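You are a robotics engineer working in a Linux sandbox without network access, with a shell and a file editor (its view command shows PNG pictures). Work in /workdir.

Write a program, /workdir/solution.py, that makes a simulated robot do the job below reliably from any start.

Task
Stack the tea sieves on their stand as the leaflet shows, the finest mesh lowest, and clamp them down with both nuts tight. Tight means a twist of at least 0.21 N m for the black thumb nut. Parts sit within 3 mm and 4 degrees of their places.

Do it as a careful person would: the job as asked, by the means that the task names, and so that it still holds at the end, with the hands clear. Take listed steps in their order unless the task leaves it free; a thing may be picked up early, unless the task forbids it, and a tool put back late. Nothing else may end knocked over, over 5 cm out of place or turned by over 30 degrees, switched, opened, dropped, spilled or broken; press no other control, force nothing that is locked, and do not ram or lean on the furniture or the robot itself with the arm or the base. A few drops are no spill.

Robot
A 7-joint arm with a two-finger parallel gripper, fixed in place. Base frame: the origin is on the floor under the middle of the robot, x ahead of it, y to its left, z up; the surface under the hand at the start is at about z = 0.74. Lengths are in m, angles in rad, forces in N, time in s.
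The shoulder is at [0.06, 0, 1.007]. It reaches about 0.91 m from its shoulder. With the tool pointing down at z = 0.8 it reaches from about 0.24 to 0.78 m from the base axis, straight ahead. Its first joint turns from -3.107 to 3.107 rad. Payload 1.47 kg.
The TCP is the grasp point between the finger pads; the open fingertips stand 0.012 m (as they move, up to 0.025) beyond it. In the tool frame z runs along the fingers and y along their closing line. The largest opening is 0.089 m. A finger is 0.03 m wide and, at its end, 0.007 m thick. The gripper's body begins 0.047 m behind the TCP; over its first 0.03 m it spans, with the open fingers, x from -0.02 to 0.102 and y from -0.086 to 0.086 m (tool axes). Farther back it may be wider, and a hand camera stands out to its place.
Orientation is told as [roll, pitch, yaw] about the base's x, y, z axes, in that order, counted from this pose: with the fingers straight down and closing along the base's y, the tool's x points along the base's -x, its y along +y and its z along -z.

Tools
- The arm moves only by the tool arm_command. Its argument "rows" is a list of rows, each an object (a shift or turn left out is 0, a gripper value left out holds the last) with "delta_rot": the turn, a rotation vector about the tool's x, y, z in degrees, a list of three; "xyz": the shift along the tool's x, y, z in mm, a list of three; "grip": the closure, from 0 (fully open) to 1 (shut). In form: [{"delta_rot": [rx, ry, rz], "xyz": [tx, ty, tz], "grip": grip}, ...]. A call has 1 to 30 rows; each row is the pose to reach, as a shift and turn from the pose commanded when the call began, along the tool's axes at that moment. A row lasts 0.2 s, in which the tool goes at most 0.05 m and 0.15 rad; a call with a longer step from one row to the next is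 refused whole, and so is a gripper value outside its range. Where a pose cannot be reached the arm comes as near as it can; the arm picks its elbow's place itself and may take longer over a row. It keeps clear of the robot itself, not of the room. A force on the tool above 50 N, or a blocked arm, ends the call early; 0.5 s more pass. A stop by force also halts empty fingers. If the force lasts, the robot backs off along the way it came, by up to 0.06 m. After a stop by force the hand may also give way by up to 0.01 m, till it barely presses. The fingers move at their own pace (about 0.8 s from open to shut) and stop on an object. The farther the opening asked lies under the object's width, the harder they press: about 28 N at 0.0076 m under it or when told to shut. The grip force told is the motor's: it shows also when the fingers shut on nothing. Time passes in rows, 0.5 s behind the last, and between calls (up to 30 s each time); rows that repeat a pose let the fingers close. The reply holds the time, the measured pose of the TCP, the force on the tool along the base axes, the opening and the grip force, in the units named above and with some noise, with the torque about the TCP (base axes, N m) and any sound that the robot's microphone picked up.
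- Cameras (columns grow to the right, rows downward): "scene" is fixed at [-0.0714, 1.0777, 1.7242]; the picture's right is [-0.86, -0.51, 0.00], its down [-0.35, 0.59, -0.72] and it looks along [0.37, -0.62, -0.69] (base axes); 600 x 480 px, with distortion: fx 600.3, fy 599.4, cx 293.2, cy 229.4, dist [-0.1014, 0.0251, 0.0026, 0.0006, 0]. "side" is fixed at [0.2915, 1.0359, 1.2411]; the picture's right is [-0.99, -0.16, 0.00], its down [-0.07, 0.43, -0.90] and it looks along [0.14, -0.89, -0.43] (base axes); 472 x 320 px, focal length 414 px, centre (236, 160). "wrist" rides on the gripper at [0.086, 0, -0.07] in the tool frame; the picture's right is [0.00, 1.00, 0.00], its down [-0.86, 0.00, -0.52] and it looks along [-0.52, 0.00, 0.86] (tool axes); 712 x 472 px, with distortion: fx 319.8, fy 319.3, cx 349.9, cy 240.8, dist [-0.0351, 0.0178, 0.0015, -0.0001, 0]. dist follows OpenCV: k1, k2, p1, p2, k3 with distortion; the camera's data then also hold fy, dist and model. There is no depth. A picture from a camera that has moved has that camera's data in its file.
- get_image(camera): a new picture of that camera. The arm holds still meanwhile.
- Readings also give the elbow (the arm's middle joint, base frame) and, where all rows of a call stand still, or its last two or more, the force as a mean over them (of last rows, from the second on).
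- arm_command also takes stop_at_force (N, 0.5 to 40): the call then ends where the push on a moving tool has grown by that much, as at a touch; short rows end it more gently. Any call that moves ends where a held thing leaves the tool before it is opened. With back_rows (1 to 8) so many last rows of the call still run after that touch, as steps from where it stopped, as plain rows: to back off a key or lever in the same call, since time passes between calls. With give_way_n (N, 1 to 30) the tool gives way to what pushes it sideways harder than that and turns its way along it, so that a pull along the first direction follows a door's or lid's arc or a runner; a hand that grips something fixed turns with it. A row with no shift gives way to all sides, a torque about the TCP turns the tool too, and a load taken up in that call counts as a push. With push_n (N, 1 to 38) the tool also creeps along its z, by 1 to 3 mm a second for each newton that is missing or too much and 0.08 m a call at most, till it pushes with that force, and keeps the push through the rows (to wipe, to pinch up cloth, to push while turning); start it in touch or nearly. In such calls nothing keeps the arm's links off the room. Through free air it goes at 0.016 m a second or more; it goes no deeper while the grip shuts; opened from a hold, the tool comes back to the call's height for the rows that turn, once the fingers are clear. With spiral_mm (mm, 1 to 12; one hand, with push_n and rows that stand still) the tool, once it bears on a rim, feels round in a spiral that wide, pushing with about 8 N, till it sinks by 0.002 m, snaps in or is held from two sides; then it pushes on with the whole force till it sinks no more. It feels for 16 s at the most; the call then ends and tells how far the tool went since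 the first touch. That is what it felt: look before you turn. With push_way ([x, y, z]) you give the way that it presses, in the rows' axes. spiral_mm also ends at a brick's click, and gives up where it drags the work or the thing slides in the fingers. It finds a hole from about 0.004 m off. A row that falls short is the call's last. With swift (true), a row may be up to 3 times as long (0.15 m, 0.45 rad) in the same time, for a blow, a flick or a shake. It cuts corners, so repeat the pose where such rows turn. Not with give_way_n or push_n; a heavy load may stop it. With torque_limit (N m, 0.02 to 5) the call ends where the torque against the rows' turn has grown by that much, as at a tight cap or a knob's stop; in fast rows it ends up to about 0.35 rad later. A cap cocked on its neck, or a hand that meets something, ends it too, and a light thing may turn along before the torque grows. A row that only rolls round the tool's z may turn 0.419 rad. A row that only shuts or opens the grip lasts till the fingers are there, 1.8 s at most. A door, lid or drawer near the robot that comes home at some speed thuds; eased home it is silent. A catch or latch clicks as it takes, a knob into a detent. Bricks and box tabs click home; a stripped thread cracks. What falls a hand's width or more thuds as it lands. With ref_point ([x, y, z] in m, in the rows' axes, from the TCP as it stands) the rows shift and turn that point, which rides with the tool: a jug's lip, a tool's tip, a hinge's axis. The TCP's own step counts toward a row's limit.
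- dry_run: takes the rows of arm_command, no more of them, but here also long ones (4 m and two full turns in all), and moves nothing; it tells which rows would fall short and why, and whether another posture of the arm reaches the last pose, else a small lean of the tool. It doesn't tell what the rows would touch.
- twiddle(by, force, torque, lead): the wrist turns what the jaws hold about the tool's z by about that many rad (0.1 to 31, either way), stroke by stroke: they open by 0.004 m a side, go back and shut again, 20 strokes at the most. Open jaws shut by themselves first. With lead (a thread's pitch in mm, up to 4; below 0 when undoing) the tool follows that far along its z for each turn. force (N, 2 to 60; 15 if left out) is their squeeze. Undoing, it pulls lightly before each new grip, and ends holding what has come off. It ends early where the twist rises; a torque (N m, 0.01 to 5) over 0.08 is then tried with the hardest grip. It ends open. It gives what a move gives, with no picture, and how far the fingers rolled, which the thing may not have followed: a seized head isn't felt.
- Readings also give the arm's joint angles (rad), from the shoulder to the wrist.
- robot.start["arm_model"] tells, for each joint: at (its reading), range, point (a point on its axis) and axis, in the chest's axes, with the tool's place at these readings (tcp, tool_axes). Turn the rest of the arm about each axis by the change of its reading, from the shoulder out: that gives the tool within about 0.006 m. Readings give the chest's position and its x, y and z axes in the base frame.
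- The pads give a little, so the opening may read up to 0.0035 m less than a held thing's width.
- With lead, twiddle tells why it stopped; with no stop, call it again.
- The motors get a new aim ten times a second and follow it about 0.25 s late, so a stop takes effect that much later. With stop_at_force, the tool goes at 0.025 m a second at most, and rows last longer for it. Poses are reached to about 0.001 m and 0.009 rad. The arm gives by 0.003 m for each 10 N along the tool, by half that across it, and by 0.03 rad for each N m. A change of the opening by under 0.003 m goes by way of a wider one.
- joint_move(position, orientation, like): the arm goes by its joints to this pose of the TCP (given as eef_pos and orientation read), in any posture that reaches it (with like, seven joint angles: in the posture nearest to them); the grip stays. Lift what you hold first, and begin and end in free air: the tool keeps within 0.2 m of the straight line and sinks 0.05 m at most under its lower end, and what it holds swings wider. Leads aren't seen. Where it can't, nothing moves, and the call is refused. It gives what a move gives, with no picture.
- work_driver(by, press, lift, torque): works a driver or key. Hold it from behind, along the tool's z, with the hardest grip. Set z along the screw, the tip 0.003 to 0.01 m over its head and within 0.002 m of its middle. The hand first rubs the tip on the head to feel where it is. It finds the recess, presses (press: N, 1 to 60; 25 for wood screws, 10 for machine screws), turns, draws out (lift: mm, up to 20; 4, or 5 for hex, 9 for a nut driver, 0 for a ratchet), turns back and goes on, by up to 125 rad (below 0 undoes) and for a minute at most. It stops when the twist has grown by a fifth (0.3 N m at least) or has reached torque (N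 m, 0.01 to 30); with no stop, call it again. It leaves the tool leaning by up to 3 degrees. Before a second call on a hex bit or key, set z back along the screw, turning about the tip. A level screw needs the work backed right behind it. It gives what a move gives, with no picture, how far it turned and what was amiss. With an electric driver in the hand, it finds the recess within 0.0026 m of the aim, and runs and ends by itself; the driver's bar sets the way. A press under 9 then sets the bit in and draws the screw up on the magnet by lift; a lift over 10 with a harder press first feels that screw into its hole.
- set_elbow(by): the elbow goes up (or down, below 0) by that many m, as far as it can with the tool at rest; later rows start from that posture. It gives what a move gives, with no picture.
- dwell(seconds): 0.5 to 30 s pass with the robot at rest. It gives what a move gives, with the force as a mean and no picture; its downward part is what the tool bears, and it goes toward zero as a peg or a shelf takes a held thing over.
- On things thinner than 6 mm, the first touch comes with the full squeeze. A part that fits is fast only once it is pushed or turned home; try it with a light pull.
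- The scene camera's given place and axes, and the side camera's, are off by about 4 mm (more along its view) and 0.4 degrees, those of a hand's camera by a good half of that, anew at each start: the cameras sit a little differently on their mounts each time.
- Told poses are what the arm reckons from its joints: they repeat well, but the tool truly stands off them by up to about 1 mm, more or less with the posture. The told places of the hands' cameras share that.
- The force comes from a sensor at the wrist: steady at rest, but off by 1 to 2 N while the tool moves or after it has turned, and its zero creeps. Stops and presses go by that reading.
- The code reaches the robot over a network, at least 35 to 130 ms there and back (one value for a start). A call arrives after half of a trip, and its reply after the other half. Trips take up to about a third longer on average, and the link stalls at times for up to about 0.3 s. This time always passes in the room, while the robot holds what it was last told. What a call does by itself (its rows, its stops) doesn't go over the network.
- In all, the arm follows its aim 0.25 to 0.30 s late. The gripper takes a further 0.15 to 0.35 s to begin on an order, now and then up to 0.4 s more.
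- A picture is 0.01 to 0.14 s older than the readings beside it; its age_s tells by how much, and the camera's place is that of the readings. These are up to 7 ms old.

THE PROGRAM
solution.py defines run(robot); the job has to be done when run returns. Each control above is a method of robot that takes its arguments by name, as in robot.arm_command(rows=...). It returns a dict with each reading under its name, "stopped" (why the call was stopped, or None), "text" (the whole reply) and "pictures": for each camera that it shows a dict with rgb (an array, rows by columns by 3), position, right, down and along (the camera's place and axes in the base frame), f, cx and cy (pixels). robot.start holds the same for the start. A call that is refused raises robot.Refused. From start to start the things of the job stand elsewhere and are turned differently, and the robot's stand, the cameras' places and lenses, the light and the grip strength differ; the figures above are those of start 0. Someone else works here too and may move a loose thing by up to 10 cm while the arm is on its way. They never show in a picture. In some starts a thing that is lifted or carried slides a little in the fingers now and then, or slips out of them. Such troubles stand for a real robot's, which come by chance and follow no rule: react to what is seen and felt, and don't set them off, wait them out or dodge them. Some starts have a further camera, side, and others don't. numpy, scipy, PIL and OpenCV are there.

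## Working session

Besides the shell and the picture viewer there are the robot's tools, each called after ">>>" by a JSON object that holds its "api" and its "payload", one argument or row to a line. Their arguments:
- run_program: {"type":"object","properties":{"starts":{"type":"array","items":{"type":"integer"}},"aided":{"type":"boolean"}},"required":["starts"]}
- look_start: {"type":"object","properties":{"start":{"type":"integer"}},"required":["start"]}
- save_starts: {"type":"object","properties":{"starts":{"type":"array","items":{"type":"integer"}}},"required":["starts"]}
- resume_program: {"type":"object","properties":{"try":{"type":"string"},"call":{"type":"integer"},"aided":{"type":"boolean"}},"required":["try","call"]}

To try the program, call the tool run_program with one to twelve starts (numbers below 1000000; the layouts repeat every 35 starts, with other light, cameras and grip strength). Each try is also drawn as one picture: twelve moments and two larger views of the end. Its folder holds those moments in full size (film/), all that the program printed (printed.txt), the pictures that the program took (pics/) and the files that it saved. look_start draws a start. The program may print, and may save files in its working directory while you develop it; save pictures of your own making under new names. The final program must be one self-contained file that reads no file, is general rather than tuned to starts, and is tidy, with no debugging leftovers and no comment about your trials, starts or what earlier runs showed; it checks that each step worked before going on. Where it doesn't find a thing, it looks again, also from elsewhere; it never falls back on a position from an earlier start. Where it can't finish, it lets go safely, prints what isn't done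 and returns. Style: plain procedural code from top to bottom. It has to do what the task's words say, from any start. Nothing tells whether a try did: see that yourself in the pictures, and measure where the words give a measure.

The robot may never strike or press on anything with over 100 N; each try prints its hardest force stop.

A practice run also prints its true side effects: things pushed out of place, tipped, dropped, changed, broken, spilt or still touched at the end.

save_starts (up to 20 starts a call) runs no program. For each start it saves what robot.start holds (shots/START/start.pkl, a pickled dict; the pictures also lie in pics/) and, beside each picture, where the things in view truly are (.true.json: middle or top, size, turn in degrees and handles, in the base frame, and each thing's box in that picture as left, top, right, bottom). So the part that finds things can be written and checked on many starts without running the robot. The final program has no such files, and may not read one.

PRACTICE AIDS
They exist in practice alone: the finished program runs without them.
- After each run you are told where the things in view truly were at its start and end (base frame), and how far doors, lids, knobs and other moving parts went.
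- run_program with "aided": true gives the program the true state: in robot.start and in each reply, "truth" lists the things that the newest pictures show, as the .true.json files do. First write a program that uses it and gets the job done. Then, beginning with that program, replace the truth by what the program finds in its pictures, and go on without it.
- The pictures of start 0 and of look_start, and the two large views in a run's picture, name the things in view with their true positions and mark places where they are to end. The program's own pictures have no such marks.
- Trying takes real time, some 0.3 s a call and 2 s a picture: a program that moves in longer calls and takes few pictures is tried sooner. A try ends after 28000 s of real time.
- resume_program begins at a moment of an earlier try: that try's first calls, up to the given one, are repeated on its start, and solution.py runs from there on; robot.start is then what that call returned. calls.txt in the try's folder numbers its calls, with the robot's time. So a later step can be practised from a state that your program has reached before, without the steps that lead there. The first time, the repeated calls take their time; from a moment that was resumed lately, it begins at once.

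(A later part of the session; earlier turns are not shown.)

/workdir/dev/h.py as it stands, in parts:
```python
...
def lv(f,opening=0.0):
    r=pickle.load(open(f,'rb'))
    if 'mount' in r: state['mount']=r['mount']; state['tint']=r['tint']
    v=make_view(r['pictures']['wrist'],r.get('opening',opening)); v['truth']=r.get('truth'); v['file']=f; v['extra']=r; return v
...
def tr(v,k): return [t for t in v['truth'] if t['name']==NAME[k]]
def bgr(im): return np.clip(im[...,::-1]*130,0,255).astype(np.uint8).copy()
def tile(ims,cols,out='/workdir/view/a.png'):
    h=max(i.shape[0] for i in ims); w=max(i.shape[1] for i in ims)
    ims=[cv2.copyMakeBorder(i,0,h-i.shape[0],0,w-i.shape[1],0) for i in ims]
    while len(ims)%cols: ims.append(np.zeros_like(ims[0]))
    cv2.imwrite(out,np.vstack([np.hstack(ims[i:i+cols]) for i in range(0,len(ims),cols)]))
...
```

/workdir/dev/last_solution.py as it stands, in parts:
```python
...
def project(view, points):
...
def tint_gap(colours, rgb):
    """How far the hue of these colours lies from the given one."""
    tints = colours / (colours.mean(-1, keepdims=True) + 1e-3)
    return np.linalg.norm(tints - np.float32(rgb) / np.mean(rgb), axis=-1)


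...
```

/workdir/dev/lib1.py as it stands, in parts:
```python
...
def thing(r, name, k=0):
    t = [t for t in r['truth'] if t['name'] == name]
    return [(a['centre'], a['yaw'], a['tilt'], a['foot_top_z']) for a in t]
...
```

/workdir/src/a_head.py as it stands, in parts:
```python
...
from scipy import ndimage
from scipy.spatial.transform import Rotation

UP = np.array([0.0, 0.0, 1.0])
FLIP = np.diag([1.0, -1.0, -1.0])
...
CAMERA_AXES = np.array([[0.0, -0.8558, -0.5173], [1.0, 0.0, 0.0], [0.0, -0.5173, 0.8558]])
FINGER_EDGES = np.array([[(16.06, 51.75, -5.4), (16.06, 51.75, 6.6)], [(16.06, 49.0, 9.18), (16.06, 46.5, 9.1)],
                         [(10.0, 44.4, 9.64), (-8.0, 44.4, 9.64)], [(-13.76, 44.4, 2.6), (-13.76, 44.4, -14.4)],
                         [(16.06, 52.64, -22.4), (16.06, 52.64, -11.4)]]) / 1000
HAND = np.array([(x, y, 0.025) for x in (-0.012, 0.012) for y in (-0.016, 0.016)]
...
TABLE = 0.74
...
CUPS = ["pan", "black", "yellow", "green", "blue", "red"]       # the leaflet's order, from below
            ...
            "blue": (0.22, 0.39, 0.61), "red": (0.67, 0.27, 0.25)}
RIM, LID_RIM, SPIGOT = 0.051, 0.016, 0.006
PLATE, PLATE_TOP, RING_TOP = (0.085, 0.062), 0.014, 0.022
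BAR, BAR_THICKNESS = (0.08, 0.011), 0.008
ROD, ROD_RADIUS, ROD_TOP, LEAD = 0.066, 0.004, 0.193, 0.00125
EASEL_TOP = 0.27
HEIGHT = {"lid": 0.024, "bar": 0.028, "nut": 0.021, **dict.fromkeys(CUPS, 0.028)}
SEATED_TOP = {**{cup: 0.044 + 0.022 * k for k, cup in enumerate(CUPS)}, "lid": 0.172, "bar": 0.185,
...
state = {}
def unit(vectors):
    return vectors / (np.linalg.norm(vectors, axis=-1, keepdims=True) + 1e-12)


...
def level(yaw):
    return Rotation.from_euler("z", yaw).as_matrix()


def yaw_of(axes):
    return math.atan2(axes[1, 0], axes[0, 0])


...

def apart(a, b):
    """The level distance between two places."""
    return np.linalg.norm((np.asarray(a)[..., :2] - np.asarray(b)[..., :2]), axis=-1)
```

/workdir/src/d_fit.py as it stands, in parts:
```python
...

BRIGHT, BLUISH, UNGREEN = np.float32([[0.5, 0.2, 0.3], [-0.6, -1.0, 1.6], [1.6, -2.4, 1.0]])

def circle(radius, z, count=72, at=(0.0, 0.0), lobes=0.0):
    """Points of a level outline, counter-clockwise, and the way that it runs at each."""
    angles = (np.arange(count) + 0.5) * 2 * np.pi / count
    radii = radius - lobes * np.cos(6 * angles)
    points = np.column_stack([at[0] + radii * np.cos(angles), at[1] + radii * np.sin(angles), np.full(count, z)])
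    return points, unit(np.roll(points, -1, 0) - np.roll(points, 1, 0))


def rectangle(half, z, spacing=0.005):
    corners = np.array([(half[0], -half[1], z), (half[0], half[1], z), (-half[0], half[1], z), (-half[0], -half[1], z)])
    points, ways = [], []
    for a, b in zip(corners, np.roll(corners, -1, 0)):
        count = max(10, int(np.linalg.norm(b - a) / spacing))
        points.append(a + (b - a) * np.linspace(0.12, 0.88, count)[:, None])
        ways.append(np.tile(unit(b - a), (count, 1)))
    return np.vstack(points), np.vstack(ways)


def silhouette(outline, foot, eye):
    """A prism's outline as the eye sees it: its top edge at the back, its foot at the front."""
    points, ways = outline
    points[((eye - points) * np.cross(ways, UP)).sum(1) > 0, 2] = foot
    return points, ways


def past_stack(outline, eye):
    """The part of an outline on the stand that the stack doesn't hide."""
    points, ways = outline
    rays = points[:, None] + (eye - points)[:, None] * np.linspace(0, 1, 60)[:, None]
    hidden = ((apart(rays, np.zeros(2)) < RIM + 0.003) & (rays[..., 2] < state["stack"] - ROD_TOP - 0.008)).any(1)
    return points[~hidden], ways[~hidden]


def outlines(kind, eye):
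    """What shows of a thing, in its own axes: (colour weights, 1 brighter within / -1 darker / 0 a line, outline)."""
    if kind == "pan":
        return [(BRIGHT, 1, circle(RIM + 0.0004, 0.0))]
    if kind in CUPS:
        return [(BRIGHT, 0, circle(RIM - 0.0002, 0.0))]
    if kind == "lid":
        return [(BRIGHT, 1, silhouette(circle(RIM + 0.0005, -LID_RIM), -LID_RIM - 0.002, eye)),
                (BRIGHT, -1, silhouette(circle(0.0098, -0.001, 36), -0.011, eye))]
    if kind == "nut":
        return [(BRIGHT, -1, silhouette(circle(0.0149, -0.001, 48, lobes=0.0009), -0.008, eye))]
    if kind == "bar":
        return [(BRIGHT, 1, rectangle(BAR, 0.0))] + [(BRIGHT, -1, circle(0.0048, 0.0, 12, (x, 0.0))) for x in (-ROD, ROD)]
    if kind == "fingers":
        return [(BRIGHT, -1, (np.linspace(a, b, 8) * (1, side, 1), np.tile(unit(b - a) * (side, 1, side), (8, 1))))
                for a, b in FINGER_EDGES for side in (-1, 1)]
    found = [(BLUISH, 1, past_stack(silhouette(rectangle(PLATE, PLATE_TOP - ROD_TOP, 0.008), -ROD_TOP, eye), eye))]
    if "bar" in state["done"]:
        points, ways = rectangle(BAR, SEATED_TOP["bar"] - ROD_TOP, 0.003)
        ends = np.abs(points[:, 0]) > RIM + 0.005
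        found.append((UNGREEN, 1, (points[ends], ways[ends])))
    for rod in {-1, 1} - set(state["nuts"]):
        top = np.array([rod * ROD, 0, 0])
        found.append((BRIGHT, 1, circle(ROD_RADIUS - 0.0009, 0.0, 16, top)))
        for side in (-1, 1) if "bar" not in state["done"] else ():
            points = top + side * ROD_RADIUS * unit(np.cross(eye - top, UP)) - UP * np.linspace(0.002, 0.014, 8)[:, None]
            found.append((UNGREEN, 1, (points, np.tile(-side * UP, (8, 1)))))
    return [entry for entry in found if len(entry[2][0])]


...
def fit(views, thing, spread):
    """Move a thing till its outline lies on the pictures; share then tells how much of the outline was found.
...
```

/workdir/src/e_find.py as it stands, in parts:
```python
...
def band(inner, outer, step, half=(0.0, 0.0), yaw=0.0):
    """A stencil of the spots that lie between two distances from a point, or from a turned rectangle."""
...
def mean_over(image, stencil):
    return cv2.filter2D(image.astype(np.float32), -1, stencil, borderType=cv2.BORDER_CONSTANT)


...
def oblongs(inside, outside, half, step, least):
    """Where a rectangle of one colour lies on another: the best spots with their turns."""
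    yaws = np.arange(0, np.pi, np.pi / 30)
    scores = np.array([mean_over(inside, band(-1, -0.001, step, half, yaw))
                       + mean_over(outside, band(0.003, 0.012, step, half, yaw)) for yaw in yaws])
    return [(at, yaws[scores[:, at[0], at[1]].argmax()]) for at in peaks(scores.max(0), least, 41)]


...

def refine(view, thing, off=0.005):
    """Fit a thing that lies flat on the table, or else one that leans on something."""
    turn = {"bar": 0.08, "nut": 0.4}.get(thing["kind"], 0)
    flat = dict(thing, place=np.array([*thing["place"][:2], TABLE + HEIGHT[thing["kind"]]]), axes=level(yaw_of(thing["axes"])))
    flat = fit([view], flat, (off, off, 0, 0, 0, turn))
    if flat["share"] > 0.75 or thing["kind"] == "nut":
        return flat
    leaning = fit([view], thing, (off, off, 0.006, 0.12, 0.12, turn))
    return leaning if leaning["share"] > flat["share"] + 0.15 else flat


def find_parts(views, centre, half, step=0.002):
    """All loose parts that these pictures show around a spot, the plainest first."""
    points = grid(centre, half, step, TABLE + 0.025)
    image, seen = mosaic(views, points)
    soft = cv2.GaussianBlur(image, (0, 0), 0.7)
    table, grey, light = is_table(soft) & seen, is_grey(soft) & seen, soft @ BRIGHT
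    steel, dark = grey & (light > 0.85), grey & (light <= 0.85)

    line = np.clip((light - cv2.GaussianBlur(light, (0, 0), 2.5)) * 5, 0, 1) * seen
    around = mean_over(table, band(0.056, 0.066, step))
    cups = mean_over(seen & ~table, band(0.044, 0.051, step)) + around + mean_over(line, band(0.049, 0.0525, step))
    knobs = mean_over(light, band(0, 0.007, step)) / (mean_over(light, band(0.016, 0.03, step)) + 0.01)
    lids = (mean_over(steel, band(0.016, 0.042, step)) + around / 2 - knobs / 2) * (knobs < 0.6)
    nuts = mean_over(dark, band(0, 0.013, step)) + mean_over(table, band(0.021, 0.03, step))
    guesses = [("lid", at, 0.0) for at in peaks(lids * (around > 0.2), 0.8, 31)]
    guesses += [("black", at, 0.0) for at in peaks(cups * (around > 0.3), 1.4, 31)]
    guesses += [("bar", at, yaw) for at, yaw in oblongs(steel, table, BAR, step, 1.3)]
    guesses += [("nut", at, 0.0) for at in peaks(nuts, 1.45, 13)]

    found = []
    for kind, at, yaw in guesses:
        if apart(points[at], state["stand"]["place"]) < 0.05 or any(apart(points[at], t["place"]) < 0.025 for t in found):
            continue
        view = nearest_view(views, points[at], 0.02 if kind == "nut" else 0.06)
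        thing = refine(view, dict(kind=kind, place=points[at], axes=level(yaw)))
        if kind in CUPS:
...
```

```bash
cd /workdir; cp -r src dev/src_018; python - <<'E'
import re
def sub(f,a,b,n=1):
    s=open(f).read(); assert s.count(a)>=1,(f,a); open(f,'w').write(s.replace(a,b) if n==0 else s.replace(a,b,n))
sub('src/a_head.py','from scipy.spatial.transform','from scipy.spatial import ConvexHull\nfrom scipy.spatial.transform')
sub('src/a_head.py','''FINGER_EDGES = np.array([[(16.06, 51.75, -5.4), (16.06, 51.75, 6.6)], [(16.06, 49.0, 9.18), (16.06, 46.5, 9.1)],
                         [(10.0, 44.4, 9.64), (-8.0, 44.4, 9.64)], [(-13.76, 44.4, 2.6), (-13.76, 44.4, -14.4)],
                         [(16.06, 52.64, -22.4), (16.06, 52.64, -11.4)]]) / 1000''','''FINGER_EDGES = np.array([[(15.75, 51.75, -5.4), (15.75, 51.75, 6.6)], [(15.75, 49.0, 9.18), (15.75, 46.5, 9.1)],
                         [(9.7, 44.4, 9.64), (-8.3, 44.4, 9.64)], [(-14.07, 44.4, 2.6), (-14.07, 44.4, -14.4)],
                         [(15.75, 52.64, -22.4), (15.75, 52.64, -11.4)]]) / 1000''')
sub('src/a_head.py','''BAR, BAR_THICKNESS = (0.08, 0.011), 0.008''','''BAR, BAR_THICKNESS, FOOT = (0.08, 0.011), 0.008, 0.04''')
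sub('src/a_head.py','''HEIGHT = {"lid": 0.024, "bar": 0.028, "nut": 0.021, **dict.fromkeys(CUPS, 0.028)}''','''HEIGHT = {**dict.fromkeys(CUPS, 0.028), "lid": 0.024,
          "bar": 0.028, "bar on its side": 0.022, "bar upside down": 0.008,
          "nut": 0.021, "nut on its side": 0.027, "nut upside down": 0.021}''')
sub('src/a_head.py','''def apart(a, b):''','''def part_of(kind):
    return kind.split()[0]


def apart(a, b):''')
sub('src/d_fit.py','''def rectangle(half, z, spacing=0.005):
    corners = np.array([(half[0], -half[1], z), (half[0], half[1], z), (-half[0], half[1], z), (-half[0], -half[1], z)])
''','''def rectangle(half, z, spacing=0.005, at=(0.0, 0.0)):
    corners = np.array([(at[0] + x * half[0], at[1] + y * half[1], z) for x, y in ((1, -1), (1, 1), (-1, 1), (-1, -1))])
''')
sub('src/d_fit.py','''def past_stack(outline, eye):''','''def contour(bodies, eye, count=60):
    """The outline that convex bodies, each given by its corners, show together."""
    right = unit(np.cross((0.0, 1.0, 0.0), eye))
    frame = np.column_stack([right, unit(np.cross(eye, right)), -unit(eye)])
    sights = [(body - eye) @ frame for body in bodies]
    hulls = [ConvexHull(sight[:, :2] / sight[:, 2:]) for sight in sights]
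    points, ways = [], []
    for body, hull in zip(bodies, hulls):
        ring = np.append(hull.vertices, hull.vertices[0])
        run = np.append(0, np.cumsum(np.linalg.norm(np.diff(hull.points[ring], axis=0), axis=1)))
        stops = (np.arange(count) + 0.5) * run[-1] / count
        flat, spots = (np.column_stack([np.interp(stops, run, c) for c in corners[ring].T]) for corners in (hull.points, body))
        free = np.all([(flat @ other.equations[:, :2].T + other.equations[:, 2]).max(1) > -1e-9 for other in hulls], 0)
        points.append(spots[free])
        ways.append(unit(np.diff(body[ring], axis=0))[np.searchsorted(run, stops) - 1][free])
    return np.vstack(points), np.vstack(ways)


def nut_bodies(kind):
    """A nut's knob and boss as it lies. On its side, the boss points along -x."""
    knob = np.vstack([circle(radius, z, 36, lobes=0.0009)[0] for radius, z in
                      ((0.0135, 0.0), (0.0149, -0.002), (0.0149, -0.009), (0.0125, -0.012))])
    boss = np.vstack([circle(0.01, z, 24)[0] for z in (-0.011, -0.021)])
    if kind == "nut on its side":
        return [body[:, [2, 0, 1]] + (0.006, 0.0, -0.0135) for body in (knob, boss)]
    return [knob, boss] if kind == "nut" else [body @ FLIP - UP * HEIGHT["nut"] for body in (knob, boss)]


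def past_stack(outline, eye):''')
sub('src/d_fit.py','''    if kind == "nut":
        return [(BRIGHT, -1, silhouette(circle(0.0149, -0.001, 48, lobes=0.0009), -0.008, eye))]
''','''    if kind == "nut upside down":
        return [(BRIGHT, -1, contour(nut_bodies(kind)[:1], eye, 36)), (BRASS, 1, circle(0.01, 0.0, 24)),
                (BRASS, -1, circle(0.0046, 0.0, 12))]
    if part_of(kind) == "nut":
        return [(BRIGHT, -1, contour(nut_bodies(kind), eye))]
    if kind == "bar on its side":
        return [(BRIGHT, 1, rectangle((BAR[0], BAR_THICKNESS / 2), 0.0, 0.003))] + [
            (BRIGHT, -1, silhouette(rectangle((0.004, 0.01), 0.0, at=(x, 0.014)), -0.022, eye)) for x in (-FOOT, FOOT)]
    if kind == "bar upside down":
        return outlines("bar", eye) + [
            (BRIGHT, -1, silhouette(rectangle((0.004, BAR[1]), 0.02, at=(x, 0.0)), 0.0, eye)) for x in (-FOOT, FOOT)]
''')
sub('src/d_fit.py','''BRIGHT, BLUISH, UNGREEN = np.float32([[0.5, 0.2, 0.3], [-0.6, -1.0, 1.6], [1.6, -2.4, 1.0]])''','''BRIGHT, BLUISH, UNGREEN, BRASS = np.float32([[0.5, 0.2, 0.3], [-0.6, -1.0, 1.6], [1.6, -2.4, 1.0], [1.0, 0.0, -0.5]])''')
sub('src/e_find.py','''def refine(view, thing, off=0.005):
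    """Fit a thing that lies flat on the table, or else one that leans on something."""
    turn = {"bar": 0.08, "nut": 0.4}.get(thing["kind"], 0)
    flat = dict(thing, place=np.array([*thing["place"][:2], TABLE + HEIGHT[thing["kind"]]]), axes=level(yaw_of(thing["axes"])))
    flat = fit([view], flat, (off, off, 0, 0, 0, turn))
    if flat["share"] > 0.75 or thing["kind"] == "nut":
        return flat
    leaning = fit([view], thing, (off, off, 0.006, 0.12, 0.12, turn))
    return leaning if leaning["share"] > flat["share"] + 0.15 else flat
''','''def refine(view, thing, off=0.005):
    """Fit a thing that lies flat on the table, whichever way up, or else one that leans on something."""
    part = part_of(thing["kind"])
    turn = {"bar": 0.08, "nut": 0.4}.get(part, 0)
    lies = [(part, 0.0)]
    if turn:
        lies += [(part + " upside down", 0.0)]
        lies += [(part + " on its side", yaw) for yaw in np.arange(0, 2 * np.pi, np.pi if part == "bar" else np.pi / 4)]
    sight, flats = thing["place"] - view["position"], []
    for kind, yaw in lies:
        place = thing["place"] + sight * (TABLE + HEIGHT[kind] - thing["place"][2]) / sight[2]
        flats.append(fit([view], dict(kind=kind, place=place, axes=level(yaw_of(thing["axes"]) + yaw)), (off, off, 0, 0, 0, turn)))
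    flat = max(flats, key=lambda found: found["share"])
    if flat["share"] > 0.75 or part == "nut":
        return flat
    leaning = fit([view], thing, (off, off, 0.006, 0.12, 0.12, turn))
    return leaning if leaning["share"] > flat["share"] + 0.15 else flat
''')
sub('src/e_find.py','''    steel, dark = grey & (light > 0.85), grey & (light <= 0.85)
''','''    steel = grey & (light > 0.85)
    nutty = (grey & ~steel) | (seen & (tint_gap(soft, BRASS_RGB) < 0.25))
''')
sub('src/e_find.py','mean_over(dark, band(0, 0.013, step))','mean_over(nutty, band(0, 0.013, step))')
sub('src/e_find.py','''    guesses += [("bar", at, yaw) for at, yaw in oblongs(steel, table, BAR, step, 1.3)]
''','''    guesses += [("bar", at, yaw) for half in (BAR, (BAR[0], BAR_THICKNESS / 2)) for at, yaw in oblongs(steel, table, half, step, 1.3)]
''')
sub('src/a_head.py','RIM, LID_RIM','BRASS_RGB = (1.0, 0.92, 0.66)\nRIM, LID_RIM')
E
cat > dev/t37.py <<'E'
from h import *
ims=[]
for f in sys.argv[2:]:
    f,k,r=f.split(':'); r=int(r)
    v=lv(f); state['stand']=v['extra']['stand'] or dict(place=np.zeros(3))
    t=[t for t in tr(v,k) if t['centre'][2]<0.9][0]; c=np.array(t['centre']); t0=time.time()
    F=[x for x in find_parts([v],c+(0.02,0.03,0),0.18) if apart(x['place'],c)<0.03]; 
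    print(f,t['centre'],t['yaw'],t['tilt'],'%.2fs'%(time.time()-t0),[(x['kind'],x['place'],round(np.degrees(yaw_of(x['axes']))),round(x['share'],2)) for x in F])
    x=F[0] if F else refine(v,dict(kind=k,place=c+UP*0.01,axes=level(np.radians(t['yaw']))))
    if not F: print('   refine',x['kind'],x['place'],x['share'])
    im=bgr(v['img']); u=project(v,c[None])[0].astype(int); s=200/r
    im=cv2.copyMakeBorder(im,r,r,r,r,0)[u[1]:u[1]+2*r,u[0]:u[0]+2*r]; im=cv2.resize(im,(400,400),interpolation=cv2.INTER_CUBIC)
    eye=(v['position']-x['place'])@x['axes']
    for w,_,(p,_) in outlines(x['kind'],eye):
        for q in (project(v,x['place']+p@x['axes'].T)-u+r+.5)*s-.5: cv2.circle(im,(int(q[0]*16),int(q[1]*16)),20,(0,0,255),-1,cv2.LINE_AA,4)
    ims.append(im)
tile(ims,int(sys.argv[1]))
E
python dev/t37.py 4 runs/020_start0/v010.pkl:nut:60 runs/020_start0/v036.pkl:nut:60 runs/020_start0/v023.pkl:nut:60 runs/020_start0/v005.pkl:nut:30 runs/019_start14/v011.pkl:bar:200 runs/019_start14/v001.pkl:bar:90 runs/018_start6/v170.pkl:bar:80 runs/018_start6/v166.pkl:bar:80
```

```text
runs/020_start0/v010.pkl [0.363, -0.174, 0.75] -42.0 180 0.73s [('nut upside down', array([ 0.3631, -0.1736,  0.761 ]), 18, 0.86)]
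runs/020_start0/v036.pkl [0.522, -0.214, 0.753] -26.0 90 0.67s [('nut on its side', array([ 0.5206, -0.2177,  0.767 ]), -117, 0.63)]
runs/020_start0/v023.pkl [0.504, -0.241, 0.75] 18.0 0 0.49s []
   refine nut [ 0.5039 -0.2415  0.761 ] 0.8604651162790697
runs/020_start0/v005.pkl [0.363, -0.174, 0.75] -42.0 180 0.64s [('nut', array([ 0.3645, -0.1726,  0.761 ]), 18, 1.0)]
runs/019_start14/v011.pkl [0.483, 0.302, 0.754] -54.0 180 0.63s []
   refine bar upside down [0.4856 0.3014 0.748 ] 0.8269230769230769
runs/019_start14/v001.pkl [0.412, -0.087, 0.754] -34.0 180 0.91s [('bar upside down', array([ 0.4118, -0.0847,  0.748 ]), 146, 0.86)]
runs/018_start6/v170.pkl [0.263, 0.344, 0.751] -67.0 90 0.79s [('bar on its side', array([0.2672, 0.3467, 0.762 ]), 113, 0.87)]
runs/018_start6/v166.pkl [0.263, 0.344, 0.751] -67.0 90 0.48s []
   refine bar on its side [0.2683 0.3475 0.762 ] 0.7317073170731707
```

View /workdir/view/a.png

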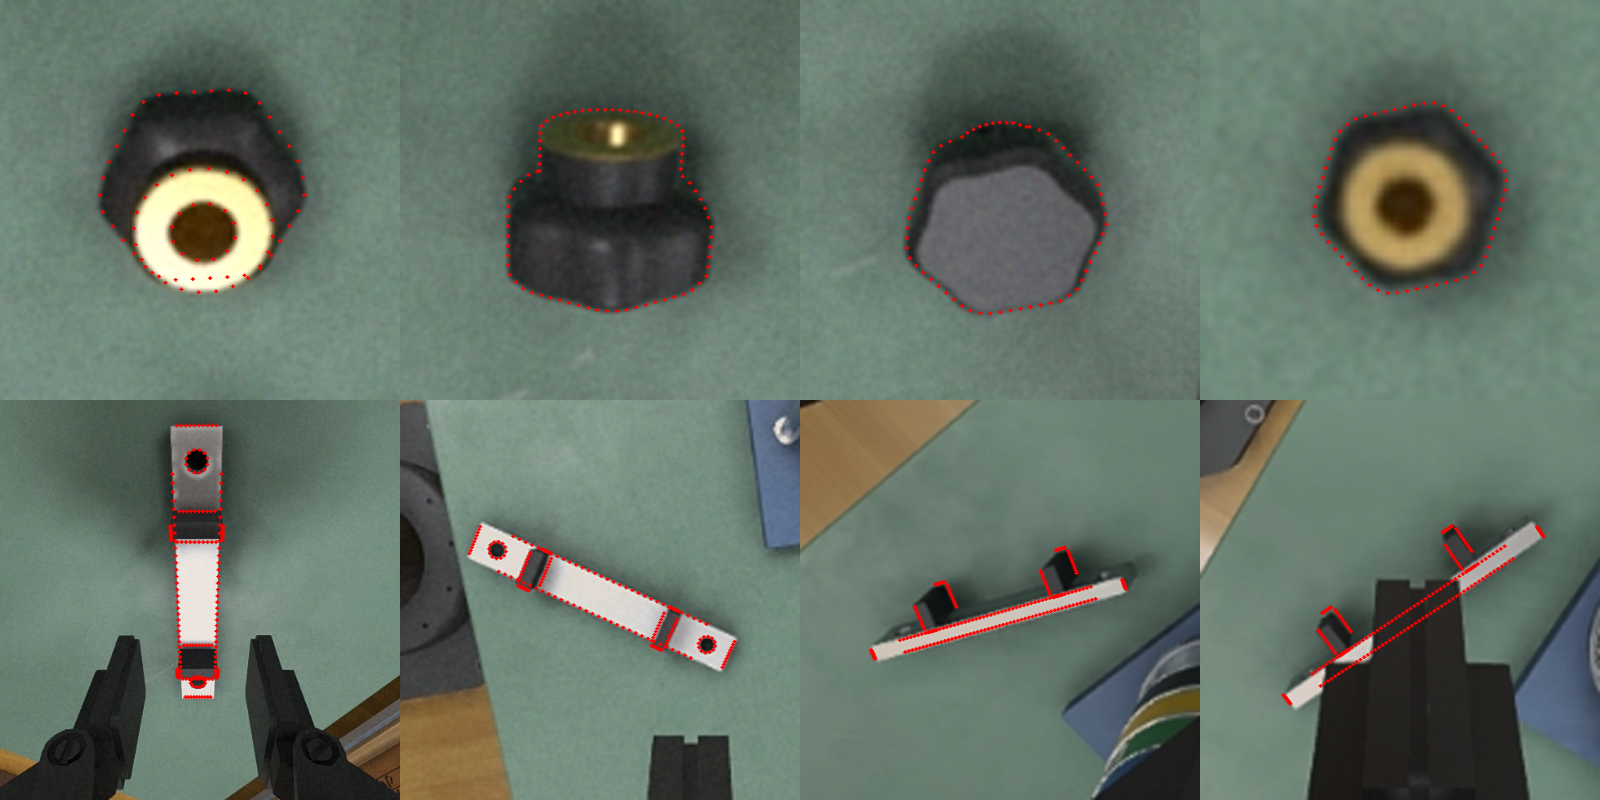

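```bash
cd /workdir && wc -l src/*.py && cat src/a_head.py src/b_move.py
```

```text
   94 src/a_head.py
  126 src/b_move.py
   93 src/c_see.py
  168 src/d_fit.py
  116 src/e_find.py
  178 src/f_plan.py
  409 src/g_job.py
 1184 total
"""Stack the tea sieves on their stand, finest mesh lowest, and clamp them with both thumb nuts.

A thing is a dict: its kind, the middle of its top (place) and its axes. A station is a pose of the
tool as (x, y, z, spin), where spin is the turn of the last joint; the tool points straight down
there, or leans outward just enough to reach.
"""
import math

import cv2
import numpy as np
from scipy import ndimage
from scipy.spatial import ConvexHull
from scipy.spatial.transform import Rotation

UP = np.array([0.0, 0.0, 1.0])
FLIP = np.diag([1.0, -1.0, -1.0])

# The robot.
SHOULDER = np.array([0.06, 0.0, 1.007])
TOOL_DOWN = np.diag([-1.0, 1.0, -1.0])
UPPER_ARM, FOREARM, WRIST_OFFSET, TOOL_LENGTH = 0.2977, 0.3512, 0.076, 0.247
STRETCH = 0.64              # farthest distance from shoulder to wrist that is used
SPIN_LIMIT = 2.7            # farthest turn of the last joint that is used
OPENING = 0.089
CAMERA = np.array([0.0857, 0.0, -0.071])
CAMERA_AXES = np.array([[0.0, -0.8558, -0.5173], [1.0, 0.0, 0.0], [0.0, -0.5173, 0.8558]])
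FINGER_EDGES = np.array([[(15.75, 51.75, -5.4), (15.75, 51.75, 6.6)], [(15.75, 49.0, 9.18), (15.75, 46.5, 9.1)],
                         [(9.7, 44.4, 9.64), (-8.3, 44.4, 9.64)], [(-14.07, 44.4, 2.6), (-14.07, 44.4, -14.4)],
                         [(15.75, 52.64, -22.4), (15.75, 52.64, -11.4)]]) / 1000
HAND = np.array([(x, y, 0.025) for x in (-0.012, 0.012) for y in (-0.016, 0.016)]
                + [(x, y, -0.047) for x in (-0.033, 0.0, 0.033) for y in (-0.05, -0.017, 0.017, 0.05)]
                + [(0, -0.04, -0.025), (0, 0.04, -0.025), (0, -0.07, -0.05), (0, 0.07, -0.05)]
                + [(0.06, 0, -0.06), (0.08, 0, -0.055), (0.1, -0.01, -0.06), (0.1, 0.01, -0.06)])

# The kit. Heights are counted from the table.
TABLE = 0.74
TABLE_RGB = np.array([0.82, 1.0, 0.89], np.float32)
CUPS = ["pan", "black", "yellow", "green", "blue", "red"]       # the leaflet's order, from below
WALL_RGB = {"black": (0.22, 0.25, 0.24), "yellow": (0.95, 0.79, 0.25), "green": (0.27, 0.5, 0.33),
            "blue": (0.22, 0.39, 0.61), "red": (0.67, 0.27, 0.25)}
BRASS_RGB = (1.0, 0.92, 0.66)
RIM, LID_RIM, SPIGOT = 0.051, 0.016, 0.006
PLATE, PLATE_TOP, RING_TOP = (0.085, 0.062), 0.014, 0.022
BAR, BAR_THICKNESS, FOOT = (0.08, 0.011), 0.008, 0.04
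ROD, ROD_RADIUS, ROD_TOP, LEAD = 0.066, 0.004, 0.193, 0.00125
EASEL_TOP = 0.27
HEIGHT = {**dict.fromkeys(CUPS, 0.028), "lid": 0.024,
          "bar": 0.028, "bar on its side": 0.022, "bar upside down": 0.008,
          "nut": 0.021, "nut on its side": 0.027, "nut upside down": 0.021}
SEATED_TOP = {**{cup: 0.044 + 0.022 * k for k, cup in enumerate(CUPS)}, "lid": 0.172, "bar": 0.185,
              "nut": ROD_TOP + 0.021}

# How each part is held: TCP over its top, opening before the grasp, width read when it is held.
HOLD = {"lid": (0.0095, 0.04, 0.0196), "bar": (0.009, 0.04, 0.022), "nut": (0.0085, 0.044, 0.0268),
        **dict.fromkeys(CUPS, (0.006, 0.022, 0.0046))}

TRAVEL = TABLE + 0.32       # the empty hand clears everything at this height
LIFT = 0.042                # a part is carried this high, just over the loose ones
STAGE = 0.175               # it is raised this far beside the stand
FIRST_TURN = 4 * np.pi / 3  # a nut is started with this turn
FREE_RUN = 30.0             # a nut turns this far, in rad, and is still just clear of the bar
TWISTS = (0.25, 0.5, 0.55)  # N m; the wrist's reading peaks well over the twist that the nut keeps

state = {}


def unit(vectors):
    return vectors / (np.linalg.norm(vectors, axis=-1, keepdims=True) + 1e-12)


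def wrap(angle):
    return (angle + np.pi) % (2 * np.pi) - np.pi


def level(yaw):
    return Rotation.from_euler("z", yaw).as_matrix()


def yaw_of(axes):
    return math.atan2(axes[1, 0], axes[0, 0])


def tilt_of(axes):
    return math.acos(min(1.0, abs(axes[2, 2])))


def part_of(kind):
    return kind.split()[0]


def apart(a, b):
    """The level distance between two places."""
    return np.linalg.norm((np.asarray(a)[..., :2] - np.asarray(b)[..., :2]), axis=-1)


# ---------------------------------------------------------------- moving

def azimuth(places):
    return np.arctan2(places[..., 1], places[..., 0] - SHOULDER[0])


def lean_at(places):
    """How far the tool has to lean outward to reach these places."""
    arm = places[..., :3] - SHOULDER
    far, hand = np.linalg.norm(arm, axis=-1), math.hypot(TOOL_LENGTH, WRIST_OFFSET)
    slack = np.arccos(np.clip((far ** 2 + hand ** 2 - STRETCH ** 2) / (2 * far * hand), -1, 1))
    return np.maximum(0, np.arctan2(apart(places, SHOULDER), -arm[..., 2]) - math.atan2(WRIST_OFFSET, TOOL_LENGTH) - slack)


def attitude(stations):
    angles = np.stack([azimuth(stations), -lean_at(stations), -stations[..., 3]], -1)
    return Rotation.from_euler("ZYZ", angles.reshape(-1, 3)).as_matrix().reshape(*angles.shape, 3) @ FLIP


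def station(place, heading):
    """The station at a place with the camera's side of the hand toward heading."""
    return np.append(place, wrap(azimuth(place) - heading))


def raised(at, by):
    return at + np.array([0, 0, by, 0])


def posture(place, axes):
    """Joint angles near a pose, with the elbow up."""
    wrist = place - TOOL_LENGTH * axes[:, 2] - SHOULDER
    turn = math.atan2(wrist[1], wrist[0])
    lean = math.atan2(axes[:, 2] @ level(turn)[:, 0], -axes[2, 2])
    out = math.hypot(*wrist[:2]) - WRIST_OFFSET * math.cos(lean)
    high = wrist[2] - WRIST_OFFSET * math.sin(lean)
    a, b, c = UPPER_ARM, FOREARM, min(math.hypot(out, high), STRETCH)
    shoulder = math.atan2(out, high) - math.acos((a * a + c * c - b * b) / (2 * a * c)) - 0.177
    elbow = np.pi + 0.4 - math.acos((a * a + b * b - c * c) / (2 * a * b))
    return [turn, shoulder, 0.0, elbow, 0.0, np.pi - shoulder - elbow - lean, float(wrap(turn - yaw_of(axes)))]


def note(reply, pose=None):
    """Keep a reply, and the pose that the next rows will count from."""
    state["reply"] = reply
    if pose is None or reply["stopped"]:
        pose = np.array(reply["eef_pos"]), Rotation.from_euler("xyz", reply["orientation"]).as_matrix() @ TOOL_DOWN
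    state["place"], state["axes"] = pose
    return not reply["stopped"]


def follow(robot, poses, step=0.048, opening=None, settle=False, **options):
    """Move the tool through poses. False if something stopped it."""
    dense, place, axes = [], state["place"], state["axes"]
    for goal, goal_axes in poses:
        turn = Rotation.from_matrix(axes.T @ goal_axes).as_rotvec()
        count = max(1, math.ceil(np.linalg.norm(goal - place) / step), math.ceil(np.linalg.norm(turn) / 0.145))
        dense += [(place + (goal - place) * k / count, axes @ Rotation.from_rotvec(turn * k / count).as_matrix())
                  for k in range(1, count + 1)]
        place, axes = goal, goal_axes
    dense += dense[-1:] * settle
    for first in range(0, len(dense), 30):
        rows = [dict(xyz=((place - state["place"]) @ state["axes"] * 1000).tolist(),
                     delta_rot=Rotation.from_matrix(state["axes"].T @ axes).as_rotvec(degrees=True).tolist(),
                     **({} if opening is None else {"grip": 1 - opening / OPENING}))
                for place, axes in dense[first:first + 30]]
        if not note(robot.arm_command(rows=rows, **options), dense[first + len(rows) - 1]):
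            return False
    return True


def between(stations):
    """The poses along straight ways from station to station, a row apart."""
    poses = []
    for a, b in zip(stations, stations[1:]):
        turn = abs(b[3] - a[3] - wrap(azimuth(b) - azimuth(a))) + abs(lean_at(b) - lean_at(a))
        count = max(1, math.ceil(np.linalg.norm((b - a)[:3]) / 0.046), math.ceil(turn / 0.12))
        poses += [(at[:3], attitude(at)) for at in np.linspace(a, b, count + 1)[1:]]
    return poses


def here():
    return station(state["place"], yaw_of(state["axes"]))


def shift(robot, by, **options):
    return follow(robot, [(state["place"] + by, state["axes"])], **options)


def touch(robot, depth, force, step):
    """Go down gently, by depth at most (up, if below 0). True if the tool met something."""
    place, axes = state["place"], state["axes"]
    if shift(robot, -UP * depth, step=step, stop_at_force=force):
        return False
    if apart(place, state["place"]) < 0.002:
        state["place"], state["axes"] = np.array([*place[:2], state["place"][2]]), axes
    return True


def grip(robot, opening):
    note(robot.arm_command(rows=[dict(grip=1 - opening / OPENING)]), (state["place"], state["axes"]))
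    return state["reply"]["gripper_width"]


def rise(robot, opening=None):
    """Take the empty hand straight up, clear of everything."""
    if state["place"][2] < TRAVEL - 0.01:
        follow(robot, between([here(), raised(here(), TRAVEL - state["place"][2])]), opening=opening)


def swing(robot, place, axes):
    """Go to a pose high over the table."""
    rise(robot)
    angles = Rotation.from_matrix(axes @ TOOL_DOWN.T).as_euler("xyz")
    try:
        return note(robot.joint_move(position=place.tolist(), orientation=angles.tolist(), like=posture(place, axes)),
                    (place, axes))
    except robot.Refused:
        return follow(robot, between([here(), station(place, yaw_of(axes))]) + [(place, axes)], settle=True)


def visit(robot, goal, opening):
    """Bring the empty hand to a station from above."""
    over = raised(goal, max(0.0, TRAVEL - goal[2]))
    return swing(robot, over[:3], attitude(over)) and follow(robot, between([over, goal]), opening=opening, settle=True)
```

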